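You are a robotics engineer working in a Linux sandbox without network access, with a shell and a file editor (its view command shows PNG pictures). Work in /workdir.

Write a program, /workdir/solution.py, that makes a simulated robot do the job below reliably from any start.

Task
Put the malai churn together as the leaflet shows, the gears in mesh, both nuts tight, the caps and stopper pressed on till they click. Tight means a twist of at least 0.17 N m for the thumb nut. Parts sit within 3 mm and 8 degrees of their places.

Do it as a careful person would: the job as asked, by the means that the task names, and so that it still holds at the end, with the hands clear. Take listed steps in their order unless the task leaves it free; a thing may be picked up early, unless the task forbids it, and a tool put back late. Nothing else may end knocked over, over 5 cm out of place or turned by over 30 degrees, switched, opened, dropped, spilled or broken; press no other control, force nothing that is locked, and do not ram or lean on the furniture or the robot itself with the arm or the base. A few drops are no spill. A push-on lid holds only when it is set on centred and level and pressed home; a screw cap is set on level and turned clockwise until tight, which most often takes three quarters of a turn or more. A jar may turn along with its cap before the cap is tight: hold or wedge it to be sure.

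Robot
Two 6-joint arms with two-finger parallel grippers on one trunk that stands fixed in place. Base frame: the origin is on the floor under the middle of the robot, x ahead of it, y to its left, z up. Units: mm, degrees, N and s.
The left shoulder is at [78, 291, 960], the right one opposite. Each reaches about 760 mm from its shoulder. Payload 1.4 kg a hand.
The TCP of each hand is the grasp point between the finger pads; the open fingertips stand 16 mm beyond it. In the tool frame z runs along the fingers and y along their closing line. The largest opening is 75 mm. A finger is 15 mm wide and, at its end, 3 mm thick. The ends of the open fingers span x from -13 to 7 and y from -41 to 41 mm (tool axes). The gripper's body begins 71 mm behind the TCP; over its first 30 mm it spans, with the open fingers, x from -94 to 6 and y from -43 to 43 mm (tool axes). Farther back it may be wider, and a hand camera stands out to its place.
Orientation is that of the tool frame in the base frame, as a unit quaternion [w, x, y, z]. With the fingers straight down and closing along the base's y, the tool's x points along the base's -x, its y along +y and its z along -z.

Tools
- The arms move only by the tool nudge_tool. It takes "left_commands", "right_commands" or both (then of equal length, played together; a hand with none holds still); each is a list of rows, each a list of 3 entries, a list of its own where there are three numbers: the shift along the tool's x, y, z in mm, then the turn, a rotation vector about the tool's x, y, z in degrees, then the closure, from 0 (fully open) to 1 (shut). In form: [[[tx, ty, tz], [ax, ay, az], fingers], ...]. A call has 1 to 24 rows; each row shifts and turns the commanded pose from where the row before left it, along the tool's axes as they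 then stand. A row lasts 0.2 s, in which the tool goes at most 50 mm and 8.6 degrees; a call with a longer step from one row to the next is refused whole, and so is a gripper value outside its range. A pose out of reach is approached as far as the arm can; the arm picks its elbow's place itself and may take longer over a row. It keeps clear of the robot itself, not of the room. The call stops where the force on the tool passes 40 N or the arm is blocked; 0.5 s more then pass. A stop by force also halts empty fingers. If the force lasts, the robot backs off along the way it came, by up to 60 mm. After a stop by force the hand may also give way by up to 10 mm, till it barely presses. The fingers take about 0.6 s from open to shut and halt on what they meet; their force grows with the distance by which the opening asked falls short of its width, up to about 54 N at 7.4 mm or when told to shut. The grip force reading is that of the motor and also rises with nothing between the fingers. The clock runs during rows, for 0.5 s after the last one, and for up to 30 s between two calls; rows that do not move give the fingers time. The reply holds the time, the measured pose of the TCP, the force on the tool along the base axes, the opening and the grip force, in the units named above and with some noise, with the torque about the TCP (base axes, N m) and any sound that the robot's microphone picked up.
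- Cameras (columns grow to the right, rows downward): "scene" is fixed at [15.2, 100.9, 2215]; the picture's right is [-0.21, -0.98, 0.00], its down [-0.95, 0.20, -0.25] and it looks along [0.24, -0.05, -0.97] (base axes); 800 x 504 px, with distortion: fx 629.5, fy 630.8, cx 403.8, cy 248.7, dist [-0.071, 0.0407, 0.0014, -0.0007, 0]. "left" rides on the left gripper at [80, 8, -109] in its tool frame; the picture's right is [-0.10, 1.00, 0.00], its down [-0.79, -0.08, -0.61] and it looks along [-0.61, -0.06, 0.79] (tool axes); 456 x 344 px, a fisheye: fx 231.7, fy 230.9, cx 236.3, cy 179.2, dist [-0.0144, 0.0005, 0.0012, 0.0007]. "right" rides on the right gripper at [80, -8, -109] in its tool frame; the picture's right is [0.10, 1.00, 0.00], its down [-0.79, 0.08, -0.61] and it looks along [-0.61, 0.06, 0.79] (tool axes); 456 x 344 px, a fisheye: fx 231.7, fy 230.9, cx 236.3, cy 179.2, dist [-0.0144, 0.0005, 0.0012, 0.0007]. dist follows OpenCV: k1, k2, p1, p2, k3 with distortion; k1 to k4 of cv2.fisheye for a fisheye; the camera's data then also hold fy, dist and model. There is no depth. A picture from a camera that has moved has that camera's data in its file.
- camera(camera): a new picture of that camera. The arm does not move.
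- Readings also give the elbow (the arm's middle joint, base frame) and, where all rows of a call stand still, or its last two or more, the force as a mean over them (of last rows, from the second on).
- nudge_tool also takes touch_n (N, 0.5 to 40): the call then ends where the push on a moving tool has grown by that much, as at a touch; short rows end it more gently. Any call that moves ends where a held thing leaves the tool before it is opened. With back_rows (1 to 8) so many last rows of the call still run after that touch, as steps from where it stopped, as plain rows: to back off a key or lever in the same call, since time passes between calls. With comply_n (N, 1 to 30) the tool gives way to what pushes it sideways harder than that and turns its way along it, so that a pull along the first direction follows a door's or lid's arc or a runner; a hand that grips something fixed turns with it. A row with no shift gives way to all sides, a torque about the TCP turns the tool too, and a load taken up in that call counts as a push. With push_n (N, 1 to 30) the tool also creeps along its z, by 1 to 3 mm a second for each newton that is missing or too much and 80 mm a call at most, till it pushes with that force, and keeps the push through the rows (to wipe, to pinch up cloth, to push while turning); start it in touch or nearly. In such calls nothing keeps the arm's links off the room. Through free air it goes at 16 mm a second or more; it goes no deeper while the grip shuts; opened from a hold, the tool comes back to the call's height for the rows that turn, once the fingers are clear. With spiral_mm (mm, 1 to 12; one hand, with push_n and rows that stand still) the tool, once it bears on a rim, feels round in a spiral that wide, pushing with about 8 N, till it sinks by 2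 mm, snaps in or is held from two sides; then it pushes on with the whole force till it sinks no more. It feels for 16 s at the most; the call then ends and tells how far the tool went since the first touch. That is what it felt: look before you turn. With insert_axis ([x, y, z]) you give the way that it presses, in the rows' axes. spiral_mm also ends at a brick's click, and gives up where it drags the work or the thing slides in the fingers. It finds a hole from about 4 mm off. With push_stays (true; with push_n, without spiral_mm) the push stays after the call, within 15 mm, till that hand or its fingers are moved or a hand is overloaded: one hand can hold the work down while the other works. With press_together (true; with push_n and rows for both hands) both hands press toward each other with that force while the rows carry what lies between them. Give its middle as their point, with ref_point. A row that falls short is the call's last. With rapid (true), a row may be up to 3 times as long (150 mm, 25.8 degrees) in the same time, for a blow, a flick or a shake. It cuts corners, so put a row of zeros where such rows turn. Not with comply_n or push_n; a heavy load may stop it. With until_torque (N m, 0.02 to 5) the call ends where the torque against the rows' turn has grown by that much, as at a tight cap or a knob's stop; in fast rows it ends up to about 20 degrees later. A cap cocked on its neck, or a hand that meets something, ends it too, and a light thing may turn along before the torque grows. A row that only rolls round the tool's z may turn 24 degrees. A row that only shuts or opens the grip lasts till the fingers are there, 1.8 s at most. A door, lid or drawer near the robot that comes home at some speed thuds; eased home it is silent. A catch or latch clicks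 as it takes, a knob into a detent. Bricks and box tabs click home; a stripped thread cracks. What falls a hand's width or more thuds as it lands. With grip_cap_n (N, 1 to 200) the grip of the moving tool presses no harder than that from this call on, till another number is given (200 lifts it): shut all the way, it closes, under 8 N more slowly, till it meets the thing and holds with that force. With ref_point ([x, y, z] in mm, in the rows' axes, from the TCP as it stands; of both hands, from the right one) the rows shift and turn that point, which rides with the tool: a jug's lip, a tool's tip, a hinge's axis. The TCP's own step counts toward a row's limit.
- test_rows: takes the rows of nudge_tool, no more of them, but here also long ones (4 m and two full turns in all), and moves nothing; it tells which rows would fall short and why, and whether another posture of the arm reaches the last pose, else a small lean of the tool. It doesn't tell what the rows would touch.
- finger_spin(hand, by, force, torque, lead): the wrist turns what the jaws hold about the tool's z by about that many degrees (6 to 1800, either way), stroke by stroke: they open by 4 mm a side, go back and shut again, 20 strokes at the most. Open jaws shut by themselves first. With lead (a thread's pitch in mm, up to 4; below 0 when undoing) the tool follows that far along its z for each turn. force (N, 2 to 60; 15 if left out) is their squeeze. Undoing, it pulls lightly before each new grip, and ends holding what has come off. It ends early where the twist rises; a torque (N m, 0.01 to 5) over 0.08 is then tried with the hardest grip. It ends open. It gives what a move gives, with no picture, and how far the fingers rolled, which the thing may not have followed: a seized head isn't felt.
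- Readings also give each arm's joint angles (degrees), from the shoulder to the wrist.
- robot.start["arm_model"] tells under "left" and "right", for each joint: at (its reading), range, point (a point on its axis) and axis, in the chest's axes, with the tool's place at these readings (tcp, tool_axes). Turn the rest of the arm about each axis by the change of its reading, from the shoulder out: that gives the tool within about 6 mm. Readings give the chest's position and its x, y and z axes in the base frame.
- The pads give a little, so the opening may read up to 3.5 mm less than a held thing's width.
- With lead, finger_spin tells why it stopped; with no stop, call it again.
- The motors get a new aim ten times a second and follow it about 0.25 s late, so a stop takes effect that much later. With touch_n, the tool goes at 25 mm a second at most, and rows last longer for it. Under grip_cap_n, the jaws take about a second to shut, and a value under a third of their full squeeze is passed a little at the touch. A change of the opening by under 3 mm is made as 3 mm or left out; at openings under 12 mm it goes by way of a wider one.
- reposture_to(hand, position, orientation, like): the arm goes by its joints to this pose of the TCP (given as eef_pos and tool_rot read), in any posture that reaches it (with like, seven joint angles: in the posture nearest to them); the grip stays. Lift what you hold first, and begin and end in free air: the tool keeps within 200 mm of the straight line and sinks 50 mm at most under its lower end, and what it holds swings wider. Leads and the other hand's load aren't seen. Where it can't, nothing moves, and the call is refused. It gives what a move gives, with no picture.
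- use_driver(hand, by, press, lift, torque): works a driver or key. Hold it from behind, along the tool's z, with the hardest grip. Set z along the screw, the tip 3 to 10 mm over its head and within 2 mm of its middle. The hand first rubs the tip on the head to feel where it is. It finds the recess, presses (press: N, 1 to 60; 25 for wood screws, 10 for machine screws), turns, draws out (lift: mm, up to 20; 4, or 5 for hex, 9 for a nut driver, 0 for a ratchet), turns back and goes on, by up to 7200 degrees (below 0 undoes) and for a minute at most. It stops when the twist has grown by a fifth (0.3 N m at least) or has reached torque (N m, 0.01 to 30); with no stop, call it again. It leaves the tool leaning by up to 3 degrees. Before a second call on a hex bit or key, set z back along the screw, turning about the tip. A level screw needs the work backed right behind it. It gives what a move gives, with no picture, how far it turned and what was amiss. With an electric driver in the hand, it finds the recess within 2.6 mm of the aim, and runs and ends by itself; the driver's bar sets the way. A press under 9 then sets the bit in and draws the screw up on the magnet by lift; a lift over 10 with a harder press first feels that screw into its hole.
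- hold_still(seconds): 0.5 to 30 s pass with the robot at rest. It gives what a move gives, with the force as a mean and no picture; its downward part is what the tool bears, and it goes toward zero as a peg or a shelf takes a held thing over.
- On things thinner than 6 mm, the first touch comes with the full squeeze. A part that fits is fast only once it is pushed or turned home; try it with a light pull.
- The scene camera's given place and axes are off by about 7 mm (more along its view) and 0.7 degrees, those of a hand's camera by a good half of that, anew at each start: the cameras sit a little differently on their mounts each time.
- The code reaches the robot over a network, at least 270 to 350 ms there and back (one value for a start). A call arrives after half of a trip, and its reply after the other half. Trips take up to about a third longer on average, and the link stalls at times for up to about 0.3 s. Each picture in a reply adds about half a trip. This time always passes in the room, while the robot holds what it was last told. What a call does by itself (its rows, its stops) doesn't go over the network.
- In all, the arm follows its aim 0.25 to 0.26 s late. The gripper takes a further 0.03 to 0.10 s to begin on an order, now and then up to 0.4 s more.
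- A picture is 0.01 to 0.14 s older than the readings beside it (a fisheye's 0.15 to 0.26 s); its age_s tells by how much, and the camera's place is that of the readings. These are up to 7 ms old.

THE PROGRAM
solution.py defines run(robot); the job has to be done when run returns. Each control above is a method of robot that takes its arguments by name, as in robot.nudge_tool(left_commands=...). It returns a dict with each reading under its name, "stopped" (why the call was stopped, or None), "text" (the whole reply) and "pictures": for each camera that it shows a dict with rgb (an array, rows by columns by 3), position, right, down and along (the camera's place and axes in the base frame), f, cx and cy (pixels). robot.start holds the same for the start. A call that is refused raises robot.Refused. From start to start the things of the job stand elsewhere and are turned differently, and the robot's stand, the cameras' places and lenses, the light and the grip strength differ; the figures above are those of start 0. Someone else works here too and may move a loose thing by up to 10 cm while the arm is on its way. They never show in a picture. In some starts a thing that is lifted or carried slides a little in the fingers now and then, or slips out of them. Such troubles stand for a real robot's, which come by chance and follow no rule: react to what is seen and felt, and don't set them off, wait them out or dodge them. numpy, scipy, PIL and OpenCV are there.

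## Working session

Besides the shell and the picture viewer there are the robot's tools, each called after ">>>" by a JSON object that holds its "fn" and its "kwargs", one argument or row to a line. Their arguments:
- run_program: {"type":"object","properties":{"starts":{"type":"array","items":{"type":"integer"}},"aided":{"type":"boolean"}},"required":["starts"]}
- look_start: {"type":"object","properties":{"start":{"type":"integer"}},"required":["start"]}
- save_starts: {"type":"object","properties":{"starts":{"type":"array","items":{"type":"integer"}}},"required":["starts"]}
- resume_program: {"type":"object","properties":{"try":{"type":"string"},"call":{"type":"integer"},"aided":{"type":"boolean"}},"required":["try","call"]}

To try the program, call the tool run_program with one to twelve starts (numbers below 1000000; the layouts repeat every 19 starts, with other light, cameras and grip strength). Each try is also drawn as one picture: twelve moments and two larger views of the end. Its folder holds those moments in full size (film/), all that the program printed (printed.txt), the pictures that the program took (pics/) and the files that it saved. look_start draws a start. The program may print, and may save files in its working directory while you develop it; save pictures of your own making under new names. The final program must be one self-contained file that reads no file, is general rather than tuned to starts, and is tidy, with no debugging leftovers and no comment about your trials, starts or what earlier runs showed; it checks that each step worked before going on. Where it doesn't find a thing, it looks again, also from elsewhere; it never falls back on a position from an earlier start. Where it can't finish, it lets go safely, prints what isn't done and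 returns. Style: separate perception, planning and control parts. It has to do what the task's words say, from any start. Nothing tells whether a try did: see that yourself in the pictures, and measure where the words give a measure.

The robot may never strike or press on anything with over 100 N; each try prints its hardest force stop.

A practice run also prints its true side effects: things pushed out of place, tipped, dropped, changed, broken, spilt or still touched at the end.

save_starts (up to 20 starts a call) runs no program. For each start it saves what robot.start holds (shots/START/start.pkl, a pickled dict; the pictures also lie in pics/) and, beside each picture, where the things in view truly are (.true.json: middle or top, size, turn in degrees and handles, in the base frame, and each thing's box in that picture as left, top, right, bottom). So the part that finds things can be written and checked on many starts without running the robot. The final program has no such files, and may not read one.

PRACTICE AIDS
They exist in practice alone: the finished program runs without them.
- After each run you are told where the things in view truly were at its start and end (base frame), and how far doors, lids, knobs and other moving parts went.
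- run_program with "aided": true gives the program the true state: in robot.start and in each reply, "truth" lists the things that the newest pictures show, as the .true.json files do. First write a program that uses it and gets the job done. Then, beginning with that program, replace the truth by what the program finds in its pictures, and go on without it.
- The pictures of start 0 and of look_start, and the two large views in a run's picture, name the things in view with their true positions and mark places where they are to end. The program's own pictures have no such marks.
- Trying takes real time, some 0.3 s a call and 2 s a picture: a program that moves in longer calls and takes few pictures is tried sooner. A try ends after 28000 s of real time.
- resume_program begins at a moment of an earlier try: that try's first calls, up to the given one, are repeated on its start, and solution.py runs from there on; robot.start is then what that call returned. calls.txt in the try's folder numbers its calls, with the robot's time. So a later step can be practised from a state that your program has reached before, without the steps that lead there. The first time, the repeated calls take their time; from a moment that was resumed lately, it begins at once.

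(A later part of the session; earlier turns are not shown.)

```bash
cd /workdir && cat src/a_geometry.py src/b_things.py src/c_robot.py
```

```text
"""Puts the malai churn together with two arms, guided by the hand cameras.

Parts of this file: geometry, models (the things and the robot), perception, planning, control, the job.
Units: mm, degrees, N. Poses are 4 x 4 matrices in the base frame unless said otherwise.
"""
import copy
import functools
import itertools
import math

import cv2
import numpy as np
from scipy.linalg import block_diag
from scipy.spatial.distance import cdist
from scipy.spatial.transform import Rotation

# ======================================================================================================
# Geometry
# ======================================================================================================

EX, EY, EZ = np.eye(3)
DOWN = np.diag([-1.0, 1.0, -1.0])


def unit(v):
    v = np.asarray(v, float)
    return v / np.maximum(np.linalg.norm(v, axis=-1, keepdims=True), 1e-12)


def wrap(angle, period=360.0):
    return (angle + period / 2) % period - period / 2


def ramp(x, low, high):
    return np.clip((x - low) / (high - low), 0, 1)


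def heading(v):
    return math.degrees(math.atan2(v[1], v[0]))


def angle_between(a, b):
    return math.degrees(math.acos(np.clip(unit(a) @ unit(b), -1, 1)))


def rot(v):
    return cv2.Rodrigues(np.radians(np.asarray(v, float)))[0]


def rotvec(R):
    return np.degrees(cv2.Rodrigues(np.ascontiguousarray(R))[0].ravel())


def swing(a, b):
    """The smallest rotation that takes direction a to direction b."""
    axis = np.cross(a, b)
    if np.linalg.norm(axis) < 1e-9:
        axis = np.cross(a, [0.6, 0.8, 0.0])
    return rot(unit(axis) * angle_between(a, b))


def pose(p=(0, 0, 0), R=None):
    T = np.eye(4)
    T[:3, 3] = p
    if R is not None:
        T[:3, :3] = R
    return T


def upright(p, yaw=0.0):
    return pose(p, rot(EZ * yaw))


def inv(T):
    return np.linalg.inv(T)


def apply(T, P):
    return np.asarray(P, float) @ T[:3, :3].T + T[:3, 3]


def shifted(T, d):
    return pose(T[:3, 3] + d, T[:3, :3])


def nudged(T, x):
    """T shifted by x[:3] and turned about its own origin by x[3:], both along the outer axes."""
    return pose(T[:3, 3] + x[:3], rot(x[3:]) @ T[:3, :3])


def difference(T, origin):
    """The x for which nudged(origin, x) is T."""
    return np.concatenate([T[:3, 3] - origin[:3, 3], rotvec(T[:3, :3] @ origin[:3, :3].T)])


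def tilt(T):
    return angle_between(T[:3, 2], EZ)


def lean(tool):
    return 180 - tilt(tool)


def level_distance(a, b):
    return np.linalg.norm(np.asarray(a)[..., :2] - np.asarray(b)[..., :2], axis=-1)


def strongest(options):
    """Of tuples that begin with a score, the one with the highest score, or None."""
    return max(options, key=lambda option: option[0], default=None)


def circle(r, x=0.0, y=0.0, n=36):
    a = np.arange(n) * 2 * np.pi / n
    return np.c_[x + r * np.cos(a), y + r * np.sin(a)]


def hexagon(flats):
    return circle(flats / math.sqrt(3), n=6)


def rectangle(x0, x1, y0, y1):
    return np.array([[x1, y1], [x0, y1], [x0, y0], [x1, y0]], float)


def toothed(teeth, profile):
    """An outline that repeats profile, a list of (share of the pitch, radius)."""
    share, r = np.array(profile).T
    a = (np.arange(teeth)[:, None] + share) * 2 * np.pi / teeth
    return np.c_[(r * np.cos(a)).ravel(), (r * np.sin(a)).ravel()]


def eared(r, reach, half, rounded=False, n=30):
    """The outline of a disc with two opposite tabs along x."""
    a = np.linspace(1, -1, n + 1) * (math.asin(half / r) - np.pi / 2) + np.pi / 2
    end = np.linspace(-np.pi / 2, np.pi / 2, 13)
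    tab = np.c_[reach - half + half * np.cos(end), half * np.sin(end)] if rounded else [[reach, -half], [reach, half]]
    side = np.vstack([tab, np.c_[r * np.cos(a), r * np.sin(a)]])
    return np.vstack([side, -side])


def prism(z0, z1, outline, *holes, top=None):
    """A slice of a solid; with top, its outline tapers to that one on the way up."""
    return z0, z1, [(outline, outline if top is None else top)] + [(h[::-1], h[::-1]) for h in holes]


class Solid:
    """A union of prisms, kept as points along its edges and as a stack of distance maps."""

    def __init__(self, *prisms, spacing=1.2, cell=0.25):
        self.prisms, self.cell = prisms, cell
        self.sample_edges(spacing)
        self.low, self.high = self.points.min(0) - 1, self.points.max(0) + 1
        self.middle = (self.low + self.high) / 2
        self.radius = np.linalg.norm(self.points - self.middle, axis=1).max()
        self.rasterise()
        self.find_exposed_edges()

    def sample_edges(self, spacing):
        rows = []
        for z0, z1, loops in self.prisms:
            for low, high in loops:
                A, B = np.c_[low, np.full(len(low), z0)], np.c_[high, np.full(len(low), z1)]
                side = unit(np.cross(np.roll(A, -1, 0) - A, B - A))
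                flat = np.tile(EZ, (len(A), 1))
                for a, b, other in ((A, np.roll(A, -1, 0), -flat), (B, np.roll(B, -1, 0), flat),
                                    (A, B, np.roll(side, 1, 0))):
                    length = np.linalg.norm(b - a, axis=1)
                    count = np.maximum(1, np.round(length / spacing + 0.013)).astype(int)
                    i = np.repeat(np.arange(len(a)), count)
                    t = (np.arange(len(i)) - (np.cumsum(count) - count)[i] + 0.5) / count[i]
                    rows.append(np.c_[a[i] + (b - a)[i] * t[:, None], unit(b - a)[i], side[i], other[i],
                                      (length / count)[i]])
        rows = np.vstack(rows)
        self.points, self.tangents, self.n1, self.n2 = (rows[:, i:i + 3].copy() for i in (0, 3, 6, 9))
        self.lengths = rows[:, 12]

    def rasterise(self):
        self.levels = np.unique([z for p in self.prisms for z in p[:2]])
        self.corner = self.low[:2] - 2 * self.cell
        size = np.ceil((self.high - self.low)[:2] / self.cell).astype(int) + 5
        self.volume = np.zeros((len(self.levels) + 1, size[1], size[0]), bool)
        for z0, z1, loops in self.prisms:
            outlines = [np.round((top - self.corner) / self.cell * 16).astype(np.int32) for _, top in loops]
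            mask = cv2.fillPoly(np.zeros(size[::-1], np.uint8), outlines, 1, shift=4)
            self.volume[np.searchsorted(self.levels, z0) + 1:np.searchsorted(self.levels, z1) + 1] |= mask > 0
        reach = lambda mask: cv2.distanceTransform(mask.astype(np.uint8), cv2.DIST_L2, 5)
        self.maps = np.array([reach(~mask) - reach(mask) for mask in self.volume[1:-1]]) * self.cell

    def find_exposed_edges(self):
        self.sharp = (self.n1 * self.n2).sum(1) < 0.85
        probe = lambda a, b: self.contains(self.points + 2 * self.cell * (a * self.n1 + b * self.n2))
        corner, beside, below = probe(1, 1), probe(1, -1), probe(-1, 1)
        level = np.abs(self.tangents[:, 2]) < 1e-6
        standing = self.sharp & corner & ~beside & level
        self.exposed = standing | ~(corner | self.sharp & (beside | below))
        self.n2[standing] *= -1
        self.outward = unit(self.n1 + self.n2)
        self.concave = standing | self.sharp & ~level & (np.cross(self.n2, self.n1)[:, 2] < 0)

    def cells(self, P):
        at = (P[..., :2] - self.corner) / self.cell
        held = np.clip(at, 0, np.array(self.volume.shape[:0:-1]) - 1)
        return np.rint(held[..., 1]).astype(int), np.rint(held[..., 0]).astype(int), (at - held) * self.cell

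    def contains(self, P):
        row, column, _ = self.cells(P)
        return self.volume[np.searchsorted(self.levels, P[..., 2]), row, column]

    def distance(self, P):
        """Signed distance of each point from the solid."""
        row, column, beyond = self.cells(P)
        flat, beyond = self.maps[:, row, column], np.linalg.norm(beyond, axis=1)
        flat = np.where(beyond > 0, np.hypot(flat, beyond), flat)
        height = np.maximum(self.levels[:-1, None] - P[:, 2], P[:, 2] - self.levels[1:, None])
        return (np.hypot(np.maximum(flat, 0), np.maximum(height, 0)) + np.minimum(np.maximum(flat, height), 0)).min(0)

    def hides(self, P, eye):
        """Which of the points have some of the solid between them and the eye."""
        d = eye - P
        d = np.where(np.abs(d) < 1e-9, 1e-9, d)
        a, b = (self.low - P) / d, (self.high - P) / d
        near, far = np.minimum(a, b).max(1).clip(0, 1), np.maximum(a, b).min(1).clip(0, 1)
        hit = far > near
        if hit.any():
            steps = int(((far - near) * np.linalg.norm(d, axis=1))[hit].max() / 1.5) + 3
            t = near[hit, None] + (far - near)[hit, None] * np.linspace(0, 1, steps)
            hit[hit] = self.contains(P[hit, None] + t[..., None] * d[hit, None]).any(1)
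        return hit

    def visible(self, eye):
        """Indices of the edge points seen from the eye, and which of them lie on an occluding edge."""
        d = eye - self.points
        f1, f2 = (d * self.n1).sum(1) > 0, (d * self.n2).sum(1) > 0
        i = np.flatnonzero(((f1 != f2) & ~self.concave | self.sharp & f1 & f2) & self.exposed)
        i = i[~self.hides(self.points[i] + 2 * self.cell * self.outward[i], eye)]
        return i, f1[i] != f2[i]


class Body:
    """A solid at a pose."""

    def __init__(self, name, solid, T):
        self.name, self.solid, self.T, self.flat = name, solid, T, True

    @property
    def middle(self):
        return apply(self.T, self.solid.middle)

    def at(self, T):
        return Body(self.name, self.solid, T)

    def turned(self, yaw):
        return self.at(self.T @ upright(0 * EZ, yaw))

    def distance(self, P):
        return self.solid.distance(apply(inv(self.T), P))


class Held:
    """A body that a hand holds by a grip, at the pose T in the tool frame."""

    def __init__(self, body, grip, T):
        self.body, self.grip, self.T = body, grip, T

    def body_at(self, tool):
        return self.body.at(tool @ self.T)


def move(things, T):
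    for thing in things:
        thing.T = T @ thing.T


# ======================================================================================================
# Models: the things
# ======================================================================================================

TIP = 16.0  # how far the fingertips stand beyond the TCP
TABLE = 740.0
BOARD_TOP = 750.0
SLAB = Solid(prism(845, 897, rectangle(-80, 164, -428, 428)), spacing=20, cell=2)
BOARD = Solid(prism(0, 9.8, rectangle(-139.1, 139.1, -124.1, 124.1)), spacing=4, cell=1)
LEAFLET = Solid(*[prism(z, z + 45, rectangle(0.55 * z - 5, 205, -218, 218)) for z in range(0, 270, 45)], spacing=30, cell=3)

STUD, AXLE, FILLER, HANDLE = 73.2, 44.1, -36.1, 22.7  # distances from the middle of pot, lid or crank gear
SOCKET_TOP, RIM, STUD_TOP = 26.8, 86.6, 104.3
COLLAR, SPINDLE_TOP = 20.5, 120.5
LID_TOP, BOSS_TOP, AXLE_TOP = 6.3, 11.5, 37.3
HOLDER = (90.5, 70.7)  # the spindle's holder, from the middle of its board


def gear(teeth, *flank):
    """A gear's outline; flank lists (share of the pitch, radius) from a tooth's tip to its root."""
    return toothed(teeth, [(-share, r) for share, r in flank[::-1]] + list(flank))


def pin(z0, z1, z2, r, tip, x=0.0, y=0.0):
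    return prism(z0, z1, circle(r, x, y, 24)), prism(z1, z2, circle(r, x, y, 24), top=circle(tip, x, y, 24))


def cap(r, tip):
    return Solid(prism(0, 11.6, circle(r), circle(5.2)), prism(11.6, 15.1, circle(r), top=circle(tip)))


SOLIDS = {
    "pot": Solid(prism(0, 2.8, circle(56.3, n=72)), prism(2.8, 85, circle(56.3, n=72), circle(54.5, n=72)),
                 prism(85, RIM, eared(58.2, 84.1, 11.3), circle(54.7, n=72)),
                 prism(RIM, STUD_TOP, circle(2.5, STUD, n=16)), prism(RIM, STUD_TOP, circle(2.5, -STUD, n=16)),
                 prism(2.8, SOCKET_TOP, circle(10.8), circle(4.8, n=24)), spacing=2.0, cell=0.4),
    "holder": Solid(prism(0, 18.3, circle(12), circle(4.8, n=24))),
    "spindle": Solid(prism(0, COLLAR, circle(4, n=24)), prism(COLLAR, 24.7, circle(8.9)), prism(24.7, 117.7, hexagon(8.1)),
                     prism(117.7, SPINDLE_TOP, hexagon(8.1), top=hexagon(5.1))),
    "paddle": Solid(prism(0, 18.3, circle(10.9), hexagon(8.75)[::-1, ::-1]), prism(0, 18.3, rectangle(8, 45, -1.75, 1.75)),
                    prism(0, 18.3, rectangle(-45, -8, -1.75, 1.75))),
    "spacer": Solid(prism(0, 8, circle(9.85), circle(5.55))),
    "lid": Solid(prism(0, LID_TOP, eared(59.3, 86.4, 13.1, True), circle(3.7, STUD, n=16), circle(3.7, -STUD, n=16),
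                       circle(8.4), circle(10.4, 0, FILLER)), prism(LID_TOP, BOSS_TOP, circle(9.1, 0, AXLE)),
                 *pin(BOSS_TOP, 35.3, AXLE_TOP, 4.9, 3.8, y=AXLE), spacing=2.0, cell=0.4),
    "ring": Solid(prism(0, 4, circle(11.35), circle(5.55))),
    "bush": Solid(prism(0, 6.2, circle(8), circle(5.55)), prism(6.2, 13.9, circle(11.8), circle(5.55))),
    "stopper": Solid(prism(0, 6, circle(10)), prism(6, 15.8, circle(13))),
    "nut": Solid(prism(0, 4.3, circle(7.5), circle(4)), prism(4.3, 15.1, circle(12.55), circle(4))),
    "crank": Solid(prism(0, 9.1, gear(26, (0.03, 33.7), (0.16, 31.85), (0.3, 28.25)), circle(5.65)),
                   prism(9.1, 12.7, circle(8.8), circle(5.65)), *pin(9.1, 38, 42.1, 7.4, 5.1, y=HANDLE)),
    "gear": Solid(prism(0, 10.1, gear(10, (0.04, 14.25), (0.13, 13.07), (0.33, 9.4)), hexagon(8.7)),
                  prism(10.1, 18.1, circle(9.2), hexagon(8.7))),
    "spindle cap": cap(7.95, 5.2),
    "axle cap": cap(9.1, 6.3),
}


class Kind:
    """How a loose part looks and may lie.

    patch: the radius of its coloured patch; yaws: turns to try when it stands; twins: turns that leave its outline
    alike; sides: ways to lie on its side; leans: tilts at which it may rest on a board's edge; rights: the tilt from
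    which it surely falls back onto its foot."""

    def __init__(self, colour, patch, height, yaws=(0,), twins=(), sides=(rot(EY * 90),), leans=(15, 28, 40, 54, 68),
                 rights=20, two_faced=False):
        self.colour, self.patch, self.centre, self.yaws, self.twins = colour, patch, EZ * height, yaws, twins
        self.sides, self.leans, self.rights, self.two_faced = sides, leans, rights, two_faced
        self.round = len(yaws) == 1


KINDS = {
    "lid": Kind("teal", 55, 4, range(0, 180, 10), (0, 180), (), (8,), 10),
    "crank": Kind("red", 30, 5, (0, 7), [k * 360 / 26 for k in range(26)], (), (9, 16)),
    "paddle": Kind("blue", 13, 9.15, range(0, 180, 10), (), [rot(EY * a) @ rot(EX * 90) for a in (11.7, 0, -11.7)], (12, 30),
                   35, True),
    "spacer": Kind("red", 10, 4, rights=35, two_faced=True),
    "gear": Kind("yellow", 12, 8, (0, 18), range(0, 180, 36), rights=30),
    "bush": Kind("yellow", 12, 8),
    "nut": Kind("black", 11, 9),
    "axle cap": Kind("black", 11, 7.5),
    "spindle cap": Kind("orange", 8, 7.5),
    "stopper": Kind("grey", 12, 9),
    "ring": Kind("white", 11, 2, rights=35, two_faced=True),
}
LOOKALIKES = [("gear", "bush"), ("nut", "axle cap"), ("stopper", "ring")]
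WEIGHTS = {"pot": 11.0, "spindle": 0.5, "lid": 0.8, "crank": 0.4}  # N; the other parts weigh next to nothing
ANY_YAW = range(0, 360, 15)


class Grip:
    """A way to hold a part: the tool's pose T in the part's frame, the pinched point and the part's width there.

    The tool may end up higher by slack."""

    def __init__(self, T, pinch, width, slack=1.0, cost=0.0):
        self.T, self.pinch, self.width, self.slack, self.cost = T, np.array(pinch, float), width, slack, cost


def from_above(width, tips, slack=2.0, at=(0, 0), yaws=ANY_YAW):
    """Grips along the part's axis, round the upright line through at, with the fingertips at the height tips."""
    return [Grip(pose([*at, tips + TIP], rot(EZ * yaw) @ DOWN), (*at, tips + 4), width, slack) for yaw in yaws]


def from_any_side(width, pinch, closings=None, reaches=(9, 6, 3), offsets=(0, 3, -3)):
    """Grips that pinch a point along one of the closing lines, with the fingertips past it by one of the reaches."""
    for closing in np.c_[circle(1, n=24), np.zeros(24)] if closings is None else closings:
        for angle in range(0, 360, 10):
            z = rot(closing * angle) @ (EY if closing[2] else -EZ)
            R = np.array([np.cross(closing, z), closing, z]).T
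            for reach, offset in itertools.product(reaches, offsets):
                yield Grip(pose(pinch + R @ [-offset, 0, reach - TIP], R), pinch, width, cost=(9 - reach + abs(offset)) / 3)


def turned_about_z(axis, yaws):
    return [rot(EZ * yaw) @ axis for yaw in yaws]


ACROSS_PADDLE = (0, 180, 15, -15, 165, 195, 30, -30, 150, 210)
UPRIGHT_GRIPS = {
    "spindle": from_above(8.1, 88.0, 4, yaws=range(0, 360, 60)),
    "paddle": from_above(21.8, 7.0, 3, yaws=ACROSS_PADDLE),
    "spacer": from_above(19.7, 1.0),
    "lid": from_above(9.8, 15.0, at=(0, AXLE)),
    "ring": from_above(22.7, 0.0, 0.5),
    "bush": from_above(23.6, 8.0, 1.7),
    "stopper": from_above(26.0, 8.5),
    "nut": from_above(25.1, 5.0, 2.5),
    "crank": from_above(14.8, 18.0, 3, (0, HANDLE)),
    "gear": from_above(18.4, 11.5, 1.5),
    "spindle cap": from_above(15.9, 3.5),
    "axle cap": from_above(18.2, 3.5),
}
PINCHES = {
    "pot": [(4.5, (55.4 * c, 55.4 * s, 76), turned_about_z(np.array([c, s, 0]), (0, 180)), (9,), (0,))
            for c, s in circle(1, n=12) if abs(s) > 0.6],
    "spindle": [(8.1, (0, 0, 100), turned_about_z(EY, range(0, 360, 60)))],
    "paddle": [(21.8, (0, 0, 12), turned_about_z(EY, ACROSS_PADDLE)), (18.3, (25, 0, 9.15), (EZ, -EZ), (7, 4), (0,)),
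               (18.3, (-25, 0, 9.15), (EZ, -EZ), (7, 4), (0,))],
    "spacer": [(19.7, (0, 0, 4))],
    "lid": [(9.8, (0, AXLE, 24))],
    "ring": [(22.7, (0, 0, 2), None, (6, 3, 1.5))],
    "bush": [(23.6, (0, 0, 10))],
    "stopper": [(26.0, (0, 0, 11))],
    "nut": [(25.1, (0, 0, 9.7))],
    "crank": [(14.8, (0, HANDLE, 27))],
    "gear": [(28.0, (0, 0, 5.5))],
    "spindle cap": [(15.9, (0, 0, 7))],
    "axle cap": [(18.2, (0, 0, 7))],
}


class Place:
    """Where a part goes: onto its host at xy and the height z, turned by one of the yaws.

    It gets there through mouths, each a host and the height of its top, and is let go drop above its seat.
    Then it may have to be pressed or screwed home."""

    def __init__(self, name, host, xy, z, mouths, yaws=ANY_YAW, drop=0.0, home=None):
        self.name, self.host, self.xy, self.z, self.mouths = name, host, xy, z, mouths
        self.yaws, self.drop, self.home = yaws, drop, home


MIDDLE = (0, 0)
ON_SPINDLE, ON_AXLE, IN_LID, ON_STUDS = ("spindle", SPINDLE_TOP), ("lid", AXLE_TOP), ("lid", LID_TOP), ("pot", STUD_TOP)
LEAFLET_STEPS = [
    Place("spindle", "pot", MIDDLE, SOCKET_TOP - COLLAR, [("pot", SOCKET_TOP)], (30, 210)),
    Place("paddle", "spindle", MIDDLE, 24.7, [ON_SPINDLE], (-30, 150), 12),
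    Place("spacer", "spindle", MIDDLE, 43.0, [ON_SPINDLE], drop=6),
    Place("paddle", "spindle", MIDDLE, 51.0, [ON_SPINDLE], (30, 210), 4),
    Place("lid", "pot", MIDDLE, RIM, [ON_SPINDLE, ON_STUDS], (0, 180)),
    Place("ring", "lid", (0, AXLE), BOSS_TOP, [ON_AXLE], drop=4),
    Place("bush", "lid", MIDDLE, 0.1, [ON_SPINDLE, IN_LID], home="push"),
    Place("stopper", "lid", (0, FILLER), 0.3, [IN_LID], home="click"),
    Place("nut", "pot", (STUD, 0), RIM + LID_TOP, [ON_STUDS], drop=4, home="screw"),
    Place("nut", "pot", (-STUD, 0), RIM + LID_TOP, [ON_STUDS], drop=4, home="screw"),
    Place("crank", "lid", (0, AXLE), BOSS_TOP + 4, [ON_AXLE], (0,)),
    Place("gear", "spindle", MIDDLE, 94.3, [ON_SPINDLE], range(0, 360, 60)),
    Place("spindle cap", "spindle", MIDDLE, 112.0, [ON_SPINDLE], home="click"),
    Place("axle cap", "lid", (0, AXLE), 28.2, [ON_AXLE], home="click"),
]


# ======================================================================================================
# Models: the robot
# ======================================================================================================

HANDS = ("left", "right")
REAL_JOINTS = [0, 1, 3, 4, 5, 6]
SQUARE = np.array([0.0, 0.0, 90.0, 90.0, 90.0, 0.0])  # the posture in which all axes lie along the base's
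OPEN = 75.0

# A finger, level by level from its tip: z, far x, near x, inner y and outer y (y from the pad).
FINGER = np.array([
    [16, -5.5, 5.6, 0.0, 2.9], [12, -9.4, 6.0, 0.0, 3.5], [6, -14.3, 5.9, 0.0, 4.6], [-2, -21.5, 5.8, 0.2, 6.1],
    [-12, -30.6, 6.0, 0.8, 7.7], [-22, -39.0, 6.0, 1.3, 11.8], [-32, -48.4, 6.0, 2.0, 16.0],
    [-42, -58.4, 6.0, 2.8, 20.3], [-50, -74.0, 6.0, 3.0, 23.2], [-56, -92.0, 6.0, 3.0, 24.5],
    [-80, -92.0, 6.0, 3.0, 28.0]])


def finger_balls():
    balls, z = [], TIP - 1.3
    while z > -66:
        far, near, inner, outer = (np.interp(-z, -FINGER[:, 0], FINGER[:, k]) for k in range(1, 5))
        r = (outer - inner) / 2
        count = math.ceil((near - far - 2 * r) / (1.3 * r)) + 1
        balls += [[x, inner + r, z, 1.15 * r] for x in np.linspace(far + r, near - r, count)]
        z -= 1.3 * r
    return np.array(balls)


FINGER_BALLS = finger_balls()
PALM_BALLS = np.array([[x, y, -88, 20] for x in (-80, -56, -32, -8) for y in (-30, -10, 10, 30)]
                      + [[-44, 0, z, 36] for z in (-110, -140, -170)]
                      + [[x, 0, -118, 18] for x in (0, 20, 40, 60)] + [[80, 0, -116, 28]], float)


def hand_balls(width):
    """Balls (x, y, z, radius) that cover the hand, in the tool frame."""
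    finger = FINGER_BALLS + [0, width / 2, 0, 0]
    return np.vstack([finger, finger * [1, -1, 1, 1], PALM_BALLS])


def carried(T, balls):
    return np.c_[apply(T, balls[:, :3]), balls[:, 3]]


class Kinematics:
    """One arm. Its errors: six joint offsets, four joints' give under gravity, its foot's pose, its hand's length."""

    USUAL_ERRORS = np.array([0, 0.1, 0.15, 0, 0, 0, 0.06, -0.12, 0.32, 0.1, -2.5, -0.5, -3.4, 0, -0.95, 0, -3.0])
    ERROR_SPREAD = np.array([0.7, 0.6, 0.5, 2.6, 2.4, 2.6, 0.02, 0.04, 0.08, 0.1, 14, 5, 4, 0.2, 0.3, 0.1, 1.0])
    ZEROED_AT = np.array([0.0, 30.0, 95.0, 54.0, 90.0, 0.0])  # in this posture the TCP is read almost truly
    MASSES = np.array([1.0, 1.0, 0.4, 0.4, 0.7])

    def __init__(self, model, chest):
        self.limits = np.array(model["range"])[REAL_JOINTS]
        self.zero = np.array(model["at"])[REAL_JOINTS]
        self.axes = unit(np.array(model["axis"])[REAL_JOINTS])
        self.points = np.array(model["point"])[REAL_JOINTS] + chest
        self.tool = pose(model["tcp"] + chest, Rotation.from_matrix(np.array(model["tool_axes"]).T).as_matrix())
        self.tool, axes, self.points = self.chain(SQUARE)
        self.axes, self.zero = np.round(axes), SQUARE
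        self.foot = self.points[0]
        self.wrist = np.array([self.points[5, 0], self.foot[1], self.points[4, 2]])
        self.errors = self.USUAL_ERRORS.copy()
        slopes = self.slopes(self.ZEROED_AT, np.eye(4))[:3]
        self.weight = np.diag(self.ERROR_SPREAD ** -2.0) + slopes.T @ slopes / 1.2 ** 2

    def chain(self, q):
        """The tool's pose as the robot reads it, and each joint's axis and a point on it."""
        R, p = np.eye(3), np.zeros(3)
        axes, points = np.empty((6, 3)), np.empty((6, 3))
        for j, angle in enumerate(q - self.zero):
            axes[j], points[j] = R @ self.axes[j], R @ self.points[j] + p
            R = R @ rot(self.axes[j] * angle)
            p = points[j] - R @ self.points[j]
        return pose(p, R) @ self.tool, axes, points

    def nominal(self, q):
        return self.chain(q)[0]

    def jacobian(self, q, point=(0, 0, 0)):
        """Shift of a point of the tool, and turn of the tool, for a degree of each joint."""
        T, axes, points = self.chain(q)
        return np.vstack([np.radians(np.cross(axes, apply(T, point) - points)).T, axes.T])

    def gravity(self, q):
        """The torque of the arm's own weight about each joint, in N m."""
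        T, axes, p = self.chain(q)
        centres = np.array([(p[1] + p[2]) / 2, (p[2] + p[3]) / 2, p[3], p[4], apply(T, [-44, 0, -100])])
        beyond = np.triu(np.ones((6, 5)), -1) * self.MASSES
        arm = beyond @ centres - beyond.sum(1)[:, None] * p
        return (arm[:, 0] * axes[:, 1] - arm[:, 1] * axes[:, 0]) * 9.81e-3

    def deviation(self, load, errors):
        return errors[:6] + np.concatenate([[0], errors[6:10], [0]]) * load

    def footing(self, errors):
        return nudged(pose(self.foot), errors[10:16]) @ pose(-self.foot)

    def fk(self, q, errors=None, load=None):
        """Where the tool truly is at these joint readings."""
        errors = self.errors if errors is None else errors
        load = self.gravity(q) if load is None else load
        return self.footing(errors) @ self.nominal(q + self.deviation(load, errors)) @ pose(EZ * errors[16])

    def slopes(self, q, frame):
        """How a frame on the tool moves for a unit of each of the errors."""
        load = self.gravity(q)
        at = self.fk(q, load=load) @ frame
        moved = [self.fk(q, self.errors + 0.05 * e, load) @ frame for e in np.eye(len(self.errors))]
        return np.array([difference(T, at) for T in moved]).T / 0.05

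    def ik(self, T, margin=5.0):
        """The joint readings that truly bring the tool to T, or None."""
        M = inv(self.footing(self.errors)) @ T @ inv(self.tool @ pose(EZ * self.errors[16]))
        w = apply(M, self.wrist) - self.foot
        azimuth = math.atan2(w[1], w[0])
        R = rot(-EZ * math.degrees(azimuth)) @ M[:3, :3]
        pitch, side, roll = math.atan2(R[0, 2], R[2, 2]), -math.asin(R[1, 2]), math.atan2(R[1, 0], R[1, 1])
        flat = lambda v: complex(v[0], -v[2])
        upper, fore = flat(self.points[2] - self.points[1]), flat(self.points[3] - self.points[2])
        span = (complex(math.hypot(w[0], w[1]), -w[2]) - flat(self.points[1] - self.foot)
                - flat(self.wrist - self.points[3]) * np.exp(1j * pitch))
        stretch = (abs(span) ** 2 - abs(upper) ** 2 - abs(fore) ** 2) / (2 * abs(upper) * abs(fore))
        if abs(stretch) > math.cos(math.radians(15 + 3 * margin)):
            return None
        elbow = math.acos(stretch) - np.angle(fore / upper)
        shoulder = np.angle(span / (upper + fore * np.exp(1j * elbow)))
        turns = np.degrees([azimuth, shoulder, elbow, pitch - shoulder - elbow, side, roll])
        q = SQUARE + self.axes.sum(1) * wrap(turns)
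        q = q - self.deviation(self.gravity(q), self.errors)
        return q if np.all((q > self.limits[:, 0] + margin) & (q < self.limits[:, 1] - margin)) else None

    def link_balls(self, q):
        """Balls (x, y, z, radius) that cover the arm from its foot to the elbow, and from there to the wrist."""
        _, axes, p = self.chain(q + self.errors[:6])
        wrist = p[4] + axes[4] * ((p[5] - p[4]) @ axes[4])
        upper = [[*p[0], 60]] + [[*(p[1] + (p[2] - p[1]) * t), 55] for t in (0, 0.2, 0.4, 0.6)]
        fore = [[*(p[2] + (p[3] - p[2]) * t), 55] for t in (0, 0.25, 0.5, 0.75, 1)]
        fore += [[*wrist, 42], [*(p[4] + 35 * axes[4]), 48], [*((p[3] + p[4]) / 2), 48]]
        return [carried(self.footing(self.errors), np.array(balls)) for balls in (upper, fore)]
```

```bash
cd /workdir && cat src/d_perception.py
```

```text
# ======================================================================================================
# Perception: pictures, and fitting solids to their edges
# ======================================================================================================

LINEAR = np.round((np.arange(256) / 255) ** 2.2 * 65535).astype(np.uint16)
VIEW_SLOP = np.diag(np.array([0.4, 0.4, 0.4, 0.1, 0.1, 0.1]) ** 2)  # how far a camera may be from its modelled pose


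def camera_pose(picture):
    axes = np.array([picture["right"], picture["down"], picture["along"]]).T
    return pose(picture["position"], Rotation.from_matrix(axes).as_matrix())


def sample(image, uv):
    flat = uv.reshape(len(uv), -1, 2).astype(np.float32)
    values = cv2.remap(image, flat, None, cv2.INTER_LINEAR, borderMode=cv2.BORDER_REPLICATE)
    return values.reshape(uv.shape[:-1] + image.shape[2:]).astype(np.float32)


def fill_hull(mask, uv, value):
    cv2.fillConvexPoly(mask, cv2.convexHull(np.round(uv * 16).astype(np.int32)), value, shift=4)


def tints(light):
    """Maps of the colours that matter, from a picture in linear light in which the bare table is 1."""
    r, g, b = cv2.split(cv2.pow(light.astype(np.float32) / 5, 1 / 2.2))
    grey = (r + g + b) / 3
    small = cv2.resize(np.uint8(np.clip(200 * grey, 0, 255)), None, fx=0.25, fy=0.25, interpolation=cv2.INTER_AREA)
    bright = np.log((grey + 0.03) / (cv2.resize(cv2.medianBlur(small, 25), grey.shape[::-1]) / np.float32(200) + 0.03))
    u, v = (r - g) / (3 * grey + 0.12), (b - g) / (3 * grey + 0.12)
    red, blue = ramp(u + 1.5 * v, 0.06, 0.14) * ramp(u, 0.08, 0.14), ramp(v, 0.06, 0.12)
    orange, yellow = ramp(u + 0.55 * v, 0.08, 0.12) * (1 - red), ramp(-v - 1.1 * u, 0, 0.05) * ramp(-v, 0.09, 0.15)
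    dull = ramp(u, 0.075, 0.05) * ramp(np.abs(v), 0.07, 0.045)
    soft_u, soft_v = (cv2.GaussianBlur(c, (0, 0), 1.0) for c in (u, v))
    return {"red": red, "blue": blue, "orange": orange, "yellow": yellow, "teal": ramp(-u, 0.05, 0.11) * (1 - blue),
            "black": ramp(bright, -0.4, -0.7) * (1 - np.maximum.reduce([red, blue, orange, yellow])),
            "white": ramp(bright, 0.1, 0.3) * dull * ramp(u, 0.005, 0.015), "paper": ramp(grey, 0.5, 0.65) * ramp(u, 0.01, 0.02) * dull,
            "grey": ramp(soft_u + soft_v, 0.008, 0.02) * dull * ramp(bright, -0.9, -0.6), "table": ramp(np.abs(soft_u), 0.024, 0.012)}


@functools.lru_cache(maxsize=48)
def tint_of(view, colour):
    return np.uint8(255 * tints(view.light / view.arm.white)[colour])


def softened(view):
    return cv2.GaussianBlur(255 * cv2.pow(view.light / np.float32(65535), 1 / 2.2), (0, 0), 0.8)


def woodness(view):
    r, g, b = cv2.split(softened(view))
    return ramp((r - b) / (r + g + b + 30), 0.05, 0.15)


def steepness(view):
    grey = np.log(softened(view).mean(2) + 30)
    return np.tanh(cv2.magnitude(cv2.Sobel(grey, -1, 1, 0), cv2.Sobel(grey, -1, 0, 1)))


@functools.lru_cache(maxsize=5)
def ridges(view):
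    """For eight directions, how clearly each pixel lies on or next to an edge that runs across that direction."""
    level = 258 * cv2.pow(view.light / np.float32(65535) + 0.01, 0.45)
    gx, gy = (cv2.Sobel(level, -1, *order, scale=1 / 8) for order in ((1, 0), (0, 1)))
    xx, xy, yy = ((a * b).sum(2) for a, b in ((gx, gx), (gx, gy), (gy, gy)))
    whole = xx + yy + 1e-3
    crest = ramp(whole / cv2.dilate(whole, np.ones((3, 3))), 0.4, 0.85) * whole / (whole + 5 ** 2) * view.valid
    across = [(xx * c * c + 2 * xy * c * s + yy * s * s) / whole for c, s in circle(1, n=16)[:8].tolist()]
    return np.array([np.uint8(255 * cv2.GaussianBlur(crest * ramp(share, 0.7, 0.92), (0, 0), 1.1)) for share in across])


class View:
    """A picture of a hand camera, with the state of its arm at the time."""

    def __init__(self, picture, arm, strangers):
        self.light = cv2.GaussianBlur(LINEAR[picture["rgb"]], (0, 0), 0.6)
        self.focal, self.centre = np.array([picture["f"], picture["fy"]]), np.array([picture["cx"], picture["cy"]])
        self.lens = np.concatenate([np.asarray(picture["dist"], float)[::-1], [1.0]])
        self.arm, self.q, self.width, self.strangers = arm, arm.q.copy(), arm.width, strangers
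        self.held, self.torques = arm.held, arm.kin.gravity(self.q)
        self.locate()
        self.mask_robot()

    def locate(self):
        self.T = self.arm.kin.fk(self.q, load=self.torques) @ self.arm.mount

    @property
    def tool(self):
        return self.T @ inv(self.arm.mount)

    def mask_robot(self):
        """Leaves valid what is neither the lens's rim, nor the own hand, nor the other arm."""
        valid = np.zeros(self.light.shape[:2], np.uint8)
        cv2.circle(valid, tuple(np.rint(self.centre).astype(int).tolist()), 230, 1, -1)
        seen = lambda P: self.pixels(apply(inv(self.arm.mount), P))
        for side in (1, -1):
            rings = [seen([[x, side * (self.width / 2 + y), z] for x in (far, near) for y in (inner, outer)])
                     for z, far, near, inner, outer in FINGER]
            for a, b in zip(rings, rings[1:]):
                fill_hull(valid, np.vstack([a, b]), 0)
        fill_hull(valid, seen([[x, y, z] for x in (-90, 8) for y in np.linspace(-75, 75, 7) for z in (-64, -130)]), 0)
        X = apply(inv(self.T), self.strangers[:, :3])
        for x, r in zip(X, self.strangers[:, 3] * self.focal[0] / np.linalg.norm(X, axis=1)):
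            if x[2] > 0:
                cv2.circle(valid, tuple(np.rint(self.pixels(x)).astype(int).tolist()), int(1.15 * r) + 3, 0, -1)
        self.valid = cv2.erode(valid, np.ones((3, 3), np.uint8), borderValue=0, borderType=cv2.BORDER_CONSTANT)

    def tint(self, colour):
        """How much each pixel looks like the colour (0 to 1)."""
        return tint_of(self, colour) / np.float32(255)

    def pixels(self, X):
        r = np.maximum(np.hypot(X[..., 0], X[..., 1]), 1e-9)
        t = np.arctan2(r, X[..., 2])
        return X[..., :2] * (t * np.polyval(self.lens, t * t) / r)[..., None] * self.focal + self.centre

    def project(self, P):
        return self.pixels(apply(inv(self.T), P))

    def rays(self, uv):
        e = (np.asarray(uv, float) - self.centre) / self.focal
        t = bent = np.maximum(np.linalg.norm(e, axis=-1, keepdims=True), 1e-9)
        for _ in range(3):
            t = bent / np.polyval(self.lens, t * t)
        return np.concatenate([e / bent * np.sin(t), np.cos(t)], -1) @ self.T[:3, :3].T

    def on_level(self, uv, z):
        d = self.rays(uv)
        return self.T[:3, 3] + d * (z - self.T[2, 3]) / np.minimum(d[..., 2:], -1e-3)

    def shows(self, uv):
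        ij = np.rint(uv).astype(int)
        return self.valid[ij[..., 1].clip(0, len(self.valid) - 1), ij[..., 0].clip(0, self.valid.shape[1] - 1)] > 0


class Edges:
    """Points on a model's edges, as a camera at pose T sees them."""

    def __init__(self, view, T, points, tangents, outward, lengths):
        self.view, self.points = view, points
        X = apply(inv(T), points)
        self.uv = view.pixels(X)
        flow = (view.pixels(X[:, None] + 0.01 * T[:3, :3]) - self.uv[:, None]) / 0.01
        self.flow, along = flow, np.einsum("nij,ni->nj", flow, tangents)
        normals = unit(along)[:, ::-1] * [1, -1]
        gain = np.einsum("nij,nj->ni", flow, normals)
        sign = np.where((gain * outward).sum(1) < 0, -1.0, 1.0)[:, None]
        self.normals, self.gain = normals * sign, gain * sign
        self.shares = np.minimum(np.linalg.norm(along, axis=1) * lengths / 2.5, 1.0)

    def seek(self, reach, tint=None, masked=True):
        """Finds the picture's edge beside each point. A tint (0 to 1) tells which pixels look like the model."""
        steps = np.arange(-reach - 1, reach + 1.01, 0.5)
        grid = self.uv[:, None] + steps[:, None] * self.normals[:, None]
        beside = self.normals[:, None, ::-1] * [1, -1]
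        profile = sum(sample(self.view.light if tint is None else tint, grid + k * beside) for k in (-1, 0, 1)) / 3
        if tint is None:
            level = profile.mean((1, 2))[:, None] / 65535 + 0.01
            slope = np.linalg.norm(profile[:, 2:] - profile[:, :-2], axis=2) / 565 / level ** 0.55
        else:
            slope = np.maximum(profile[:, :-2] - profile[:, 2:], 0) * 150
        peak = (slope[:, 1:-1] >= slope[:, :-2]) & (slope[:, 1:-1] > slope[:, 2:])
        if masked:
            peak &= self.view.shows(grid[:, 2:-2])
        steps, height = steps[2:-2], slope[:, 1:-1]
        k = np.argmax(peak * height / (height + 15) * np.exp(-0.5 * (steps / (0.6 * reach)) ** 2), axis=1)
        i = np.arange(len(k))
        a, b, c = slope[i, k], slope[i, k + 1], slope[i, k + 2]
        self.strengths = peak[i, k] * b * b / (b * b + 10 ** 2)
        self.offsets = peak[i, k] * (steps[k] + 0.25 * (a - c) / np.minimum(a - 2 * b + c, -1e-6))
        scale = reach / 4
        self.weights = self.shares * self.strengths / (1 + (self.offsets / scale) ** 2) / max(scale, 0.5) ** 2
        return self

    def match(self, shifts):
        """For each shift of the model, how much of the edges' length comes to lie on edges of the picture."""
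        view, step = self.view, len(self.uv) // 150 + 1
        ways = np.rint(np.arctan2(self.normals[::step, 1], self.normals[::step, 0]) * 8 / np.pi).astype(int) % 8
        uv = (self.uv[::step, None] + 0.5 + shifts @ self.flow[::step]).astype(int).clip(0, np.array(view.valid.shape[::-1]) - 1)
        return step * self.shares[::step] @ ridges(view)[ways[:, None], uv[..., 1], uv[..., 0]] / 255

    def equations(self, origin):
        """Normal equations for shifting the model and turning it about the origin."""
        A = np.c_[self.gain, np.radians(np.cross(self.points - origin, self.gain))]
        return (A.T * self.weights) @ A, (A.T * self.weights) @ self.offsets

    def support(self, within=0.7):
        """How much of the edges' length the picture bears out, and their whole length."""
        return np.array([self.shares @ (self.strengths * np.exp(-0.5 * (self.offsets / within) ** 2)), self.shares.sum()])


def edges_of(body, view, others=(), outline_only=False):
    """The edges of a body that a view shows, or None."""
    solid, eye, R = body.solid, view.T[:3, 3], body.T[:3, :3]
    i, occluding = solid.visible(apply(inv(body.T), eye))
    i = i[occluding] if outline_only else i
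    i = i[view.shows(view.project(apply(body.T, solid.points[i])))]
    for other in others:
        into = inv(other.T)
        P, seen_from = apply(into @ body.T, solid.points[i]), apply(into, eye)
        i = i[~other.solid.hides(P + 1.8 * unit(seen_from - P), seen_from)]
    if len(i) < 4:
        return None
    return Edges(view, view.T, apply(body.T, solid.points[i]), solid.tangents[i] @ R.T, solid.outward[i] @ R.T,
                 solid.lengths[i])


def support(body, views, others=(), reach=2):
    """The share of a body's edges that the views bear out."""
    seen = [edges_of(body, view, others) for view in views]
    borne, whole = sum((edges.seek(reach).support(0.35 * reach) for edges in seen if edges), np.array([0.0, 3.0]))
    return borne / whole


def slide(body, views, others, reach, heights=(0,)):
    """Shifts a body by up to reach, and by one of the heights, to where its edges match best. Returns how well."""
    steps = np.linspace(-reach, reach, 2 * min(round(reach), 9) + 1)
    shifts = np.array(list(itertools.product(steps, steps, heights)))
    seen = [edges for edges in (edges_of(body, view, others) for view in views) if edges]
    scores = sum((edges.match(shifts) for edges in seen), np.zeros(len(shifts))) / sum((e.shares.sum() for e in seen), 10.0)
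    body.T = shifted(body.T, shifts[np.argmax(scores)])
    return scores.max()


def loosened(H, b, slop):
    """Normal equations of a view, given that its camera's pose has the covariance slop."""
    M = np.linalg.inv(np.eye(6) + H @ slop)
    return M @ H, M @ b


def information(spread, R=None, lever=(0, 0, 0)):
    """The weight of a guess of a pose that is off by spread: shifts, then turns, along the axes of R.

    The turns are about the point at lever from the pose's origin."""
    A = np.eye(6)
    A[:3, 3:] = np.radians(np.cross(np.eye(3), lever)).T
    A = np.kron(np.eye(2), np.eye(3) if R is None else R.T) @ A / np.asarray(spread, float)[:, None]
    return A.T @ A


def fit(body, views, weight, others=(), reaches=(4, 3, 2, 2), guess=None, riders=(), slop=VIEW_SLOP):
    """Moves a body onto its edges in the views, held to the guess by weight. Returns the share borne out.

    Others may hide the body. Riders move with it, and their edges count too."""
    guess, group = body.T if guess is None else guess, [body, *riders]
    for reach in reaches:
        H, b, tally = weight.copy(), -weight @ difference(body.T, guess), np.array([0.0, 3.0])
        for view in views:
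            Hv, bv = np.zeros((6, 6)), np.zeros(6)
            cargo = [view.held.body_at(view.tool)] if view.held and view.held.body is not body else []
            for member in group:
                edges = edges_of(member, view, [o for o in others if o is not member] + cargo)
                if edges is not None:
                    Hm, bm = edges.seek(reach).equations(body.T[:3, 3])
                    Hv, bv, tally = Hv + Hm, bv + bm, tally + edges.support()
            Hv, bv = loosened(Hv, bv, slop)
            H, b = H + Hv, b + bv
        move(group, nudged(body.T, np.linalg.solve(H, b)) @ inv(body.T))
    return tally[0] / tally[1]


# ======================================================================================================
# Perception: where the cameras sit and where the arms truly are
# ======================================================================================================

def finger_outline(width):
    """The fingers' outline as the hand's own camera sees it: points, tangents, outward directions, lengths."""
    z, far, near, inner, outer = FINGER[:8].T
    corners = np.vstack([np.c_[far, inner, z][6::-1], [[near[0], inner[0], z[0]]], np.c_[near, outer, z]])
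    sides = np.diff(corners, axis=0)
    count = np.ceil(np.linalg.norm(sides, axis=1) / 1.2).astype(int)
    points = np.vstack([c + s * (np.arange(n)[:, None] + 0.5) / n for c, s, n in zip(corners, sides, count)])
    points = points + [0, width / 2, 0]
    tangents = np.repeat(unit(sides), count, axis=0)
    outward = np.cross(tangents, points - [80, 0, -109])
    both = lambda v: np.vstack([v, v * [1, -1, 1]])
    return both(points), both(tangents), both(outward), np.full(2 * len(points), 1.2)


def find_mount(views, given):
    """The camera's pose on its hand, from pictures of the fingers at several openings, and the share borne out."""
    weight, mount = information([3.3, 2.3, 4.3, 0.25, 0.2, 0.15]), given
    darks = [np.clip((0.09 - v.light.max(2) / np.float32(65535)) / 0.06, 0, 1) for v in views]
    for reach in (28, 22, 16, 12, 8, 5, 3, 3, 2, 2, 2):
        H, b, tally = weight.copy(), -weight @ difference(mount, given), np.zeros(2)
        for view, dark in zip(views, darks):
            edges = Edges(view, mount, *finger_outline(view.width)).seek(reach, dark if reach > 3 else None, False)
            Hv, bv = edges.equations(mount[:3, 3])
            H, b, tally = H + Hv, b - bv, tally + edges.support()
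        mount = nudged(mount, np.linalg.solve(H, b))
    return mount, tally[0] / tally[1]


def calibrate(arms, views, landmarks, others, reaches):
    """Adjusts the arms' errors and the landmarks' places on the table till all views agree."""
    n, level = len(Kinematics.USUAL_ERRORS), [0, 1, 5]
    first = {arm: k * n for k, arm in enumerate(arms)}
    base = n * len(arms)
    weight = block_diag(*[arm.kin.weight for arm in arms], np.eye(3 * len(landmarks)) / 50 ** 2)
    slopes = {view: -view.arm.kin.slopes(view.q, np.eye(4)) for view in views}
    woods = {view: woodness(view) for view in views} if reaches[0] > 5 else {}
    for reach in reaches:
        H, tally = weight.copy(), np.array([0.0, 1.0])
        b = -weight[:, :base] @ np.concatenate([arm.kin.errors - Kinematics.USUAL_ERRORS for arm in arms])
        for view, (k, mark) in itertools.product(views, enumerate(landmarks)):
            edges = edges_of(mark, view, [o for o in others if o is not mark], bool(woods) and reach > 3)
            if edges is None:
                continue
            origin = view.tool[:3, 3]
            edges.seek(reach, woods.get(view) if reach > 3 else None)
            Hv, bv = loosened(*edges.equations(origin), VIEW_SLOP * max(1.0, reach / 3) ** 2)
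            J = np.zeros((6, len(weight)))
            J[:, first[view.arm]:first[view.arm] + n] = slopes[view]
            J[level, base + 3 * k + np.arange(3)] = 1
            J[:3, base + 3 * k + 2] = np.radians(np.cross(EZ, origin - mark.T[:3, 3]))
            H, b, tally = H + J.T @ Hv @ J, b + J.T @ bv, tally + edges.support()
        x = np.linalg.solve(H, b)
        for arm in arms:
            arm.kin.errors = arm.kin.errors + x[first[arm]:first[arm] + n]
        for mark, (dx, dy, turn) in zip(landmarks, x[base:].reshape(-1, 3)):
            mark.T = nudged(mark.T, np.array([dx, dy, 0, 0, 0, turn]))
        for view in views:
            view.locate()
    return tally[0] / tally[1]
```

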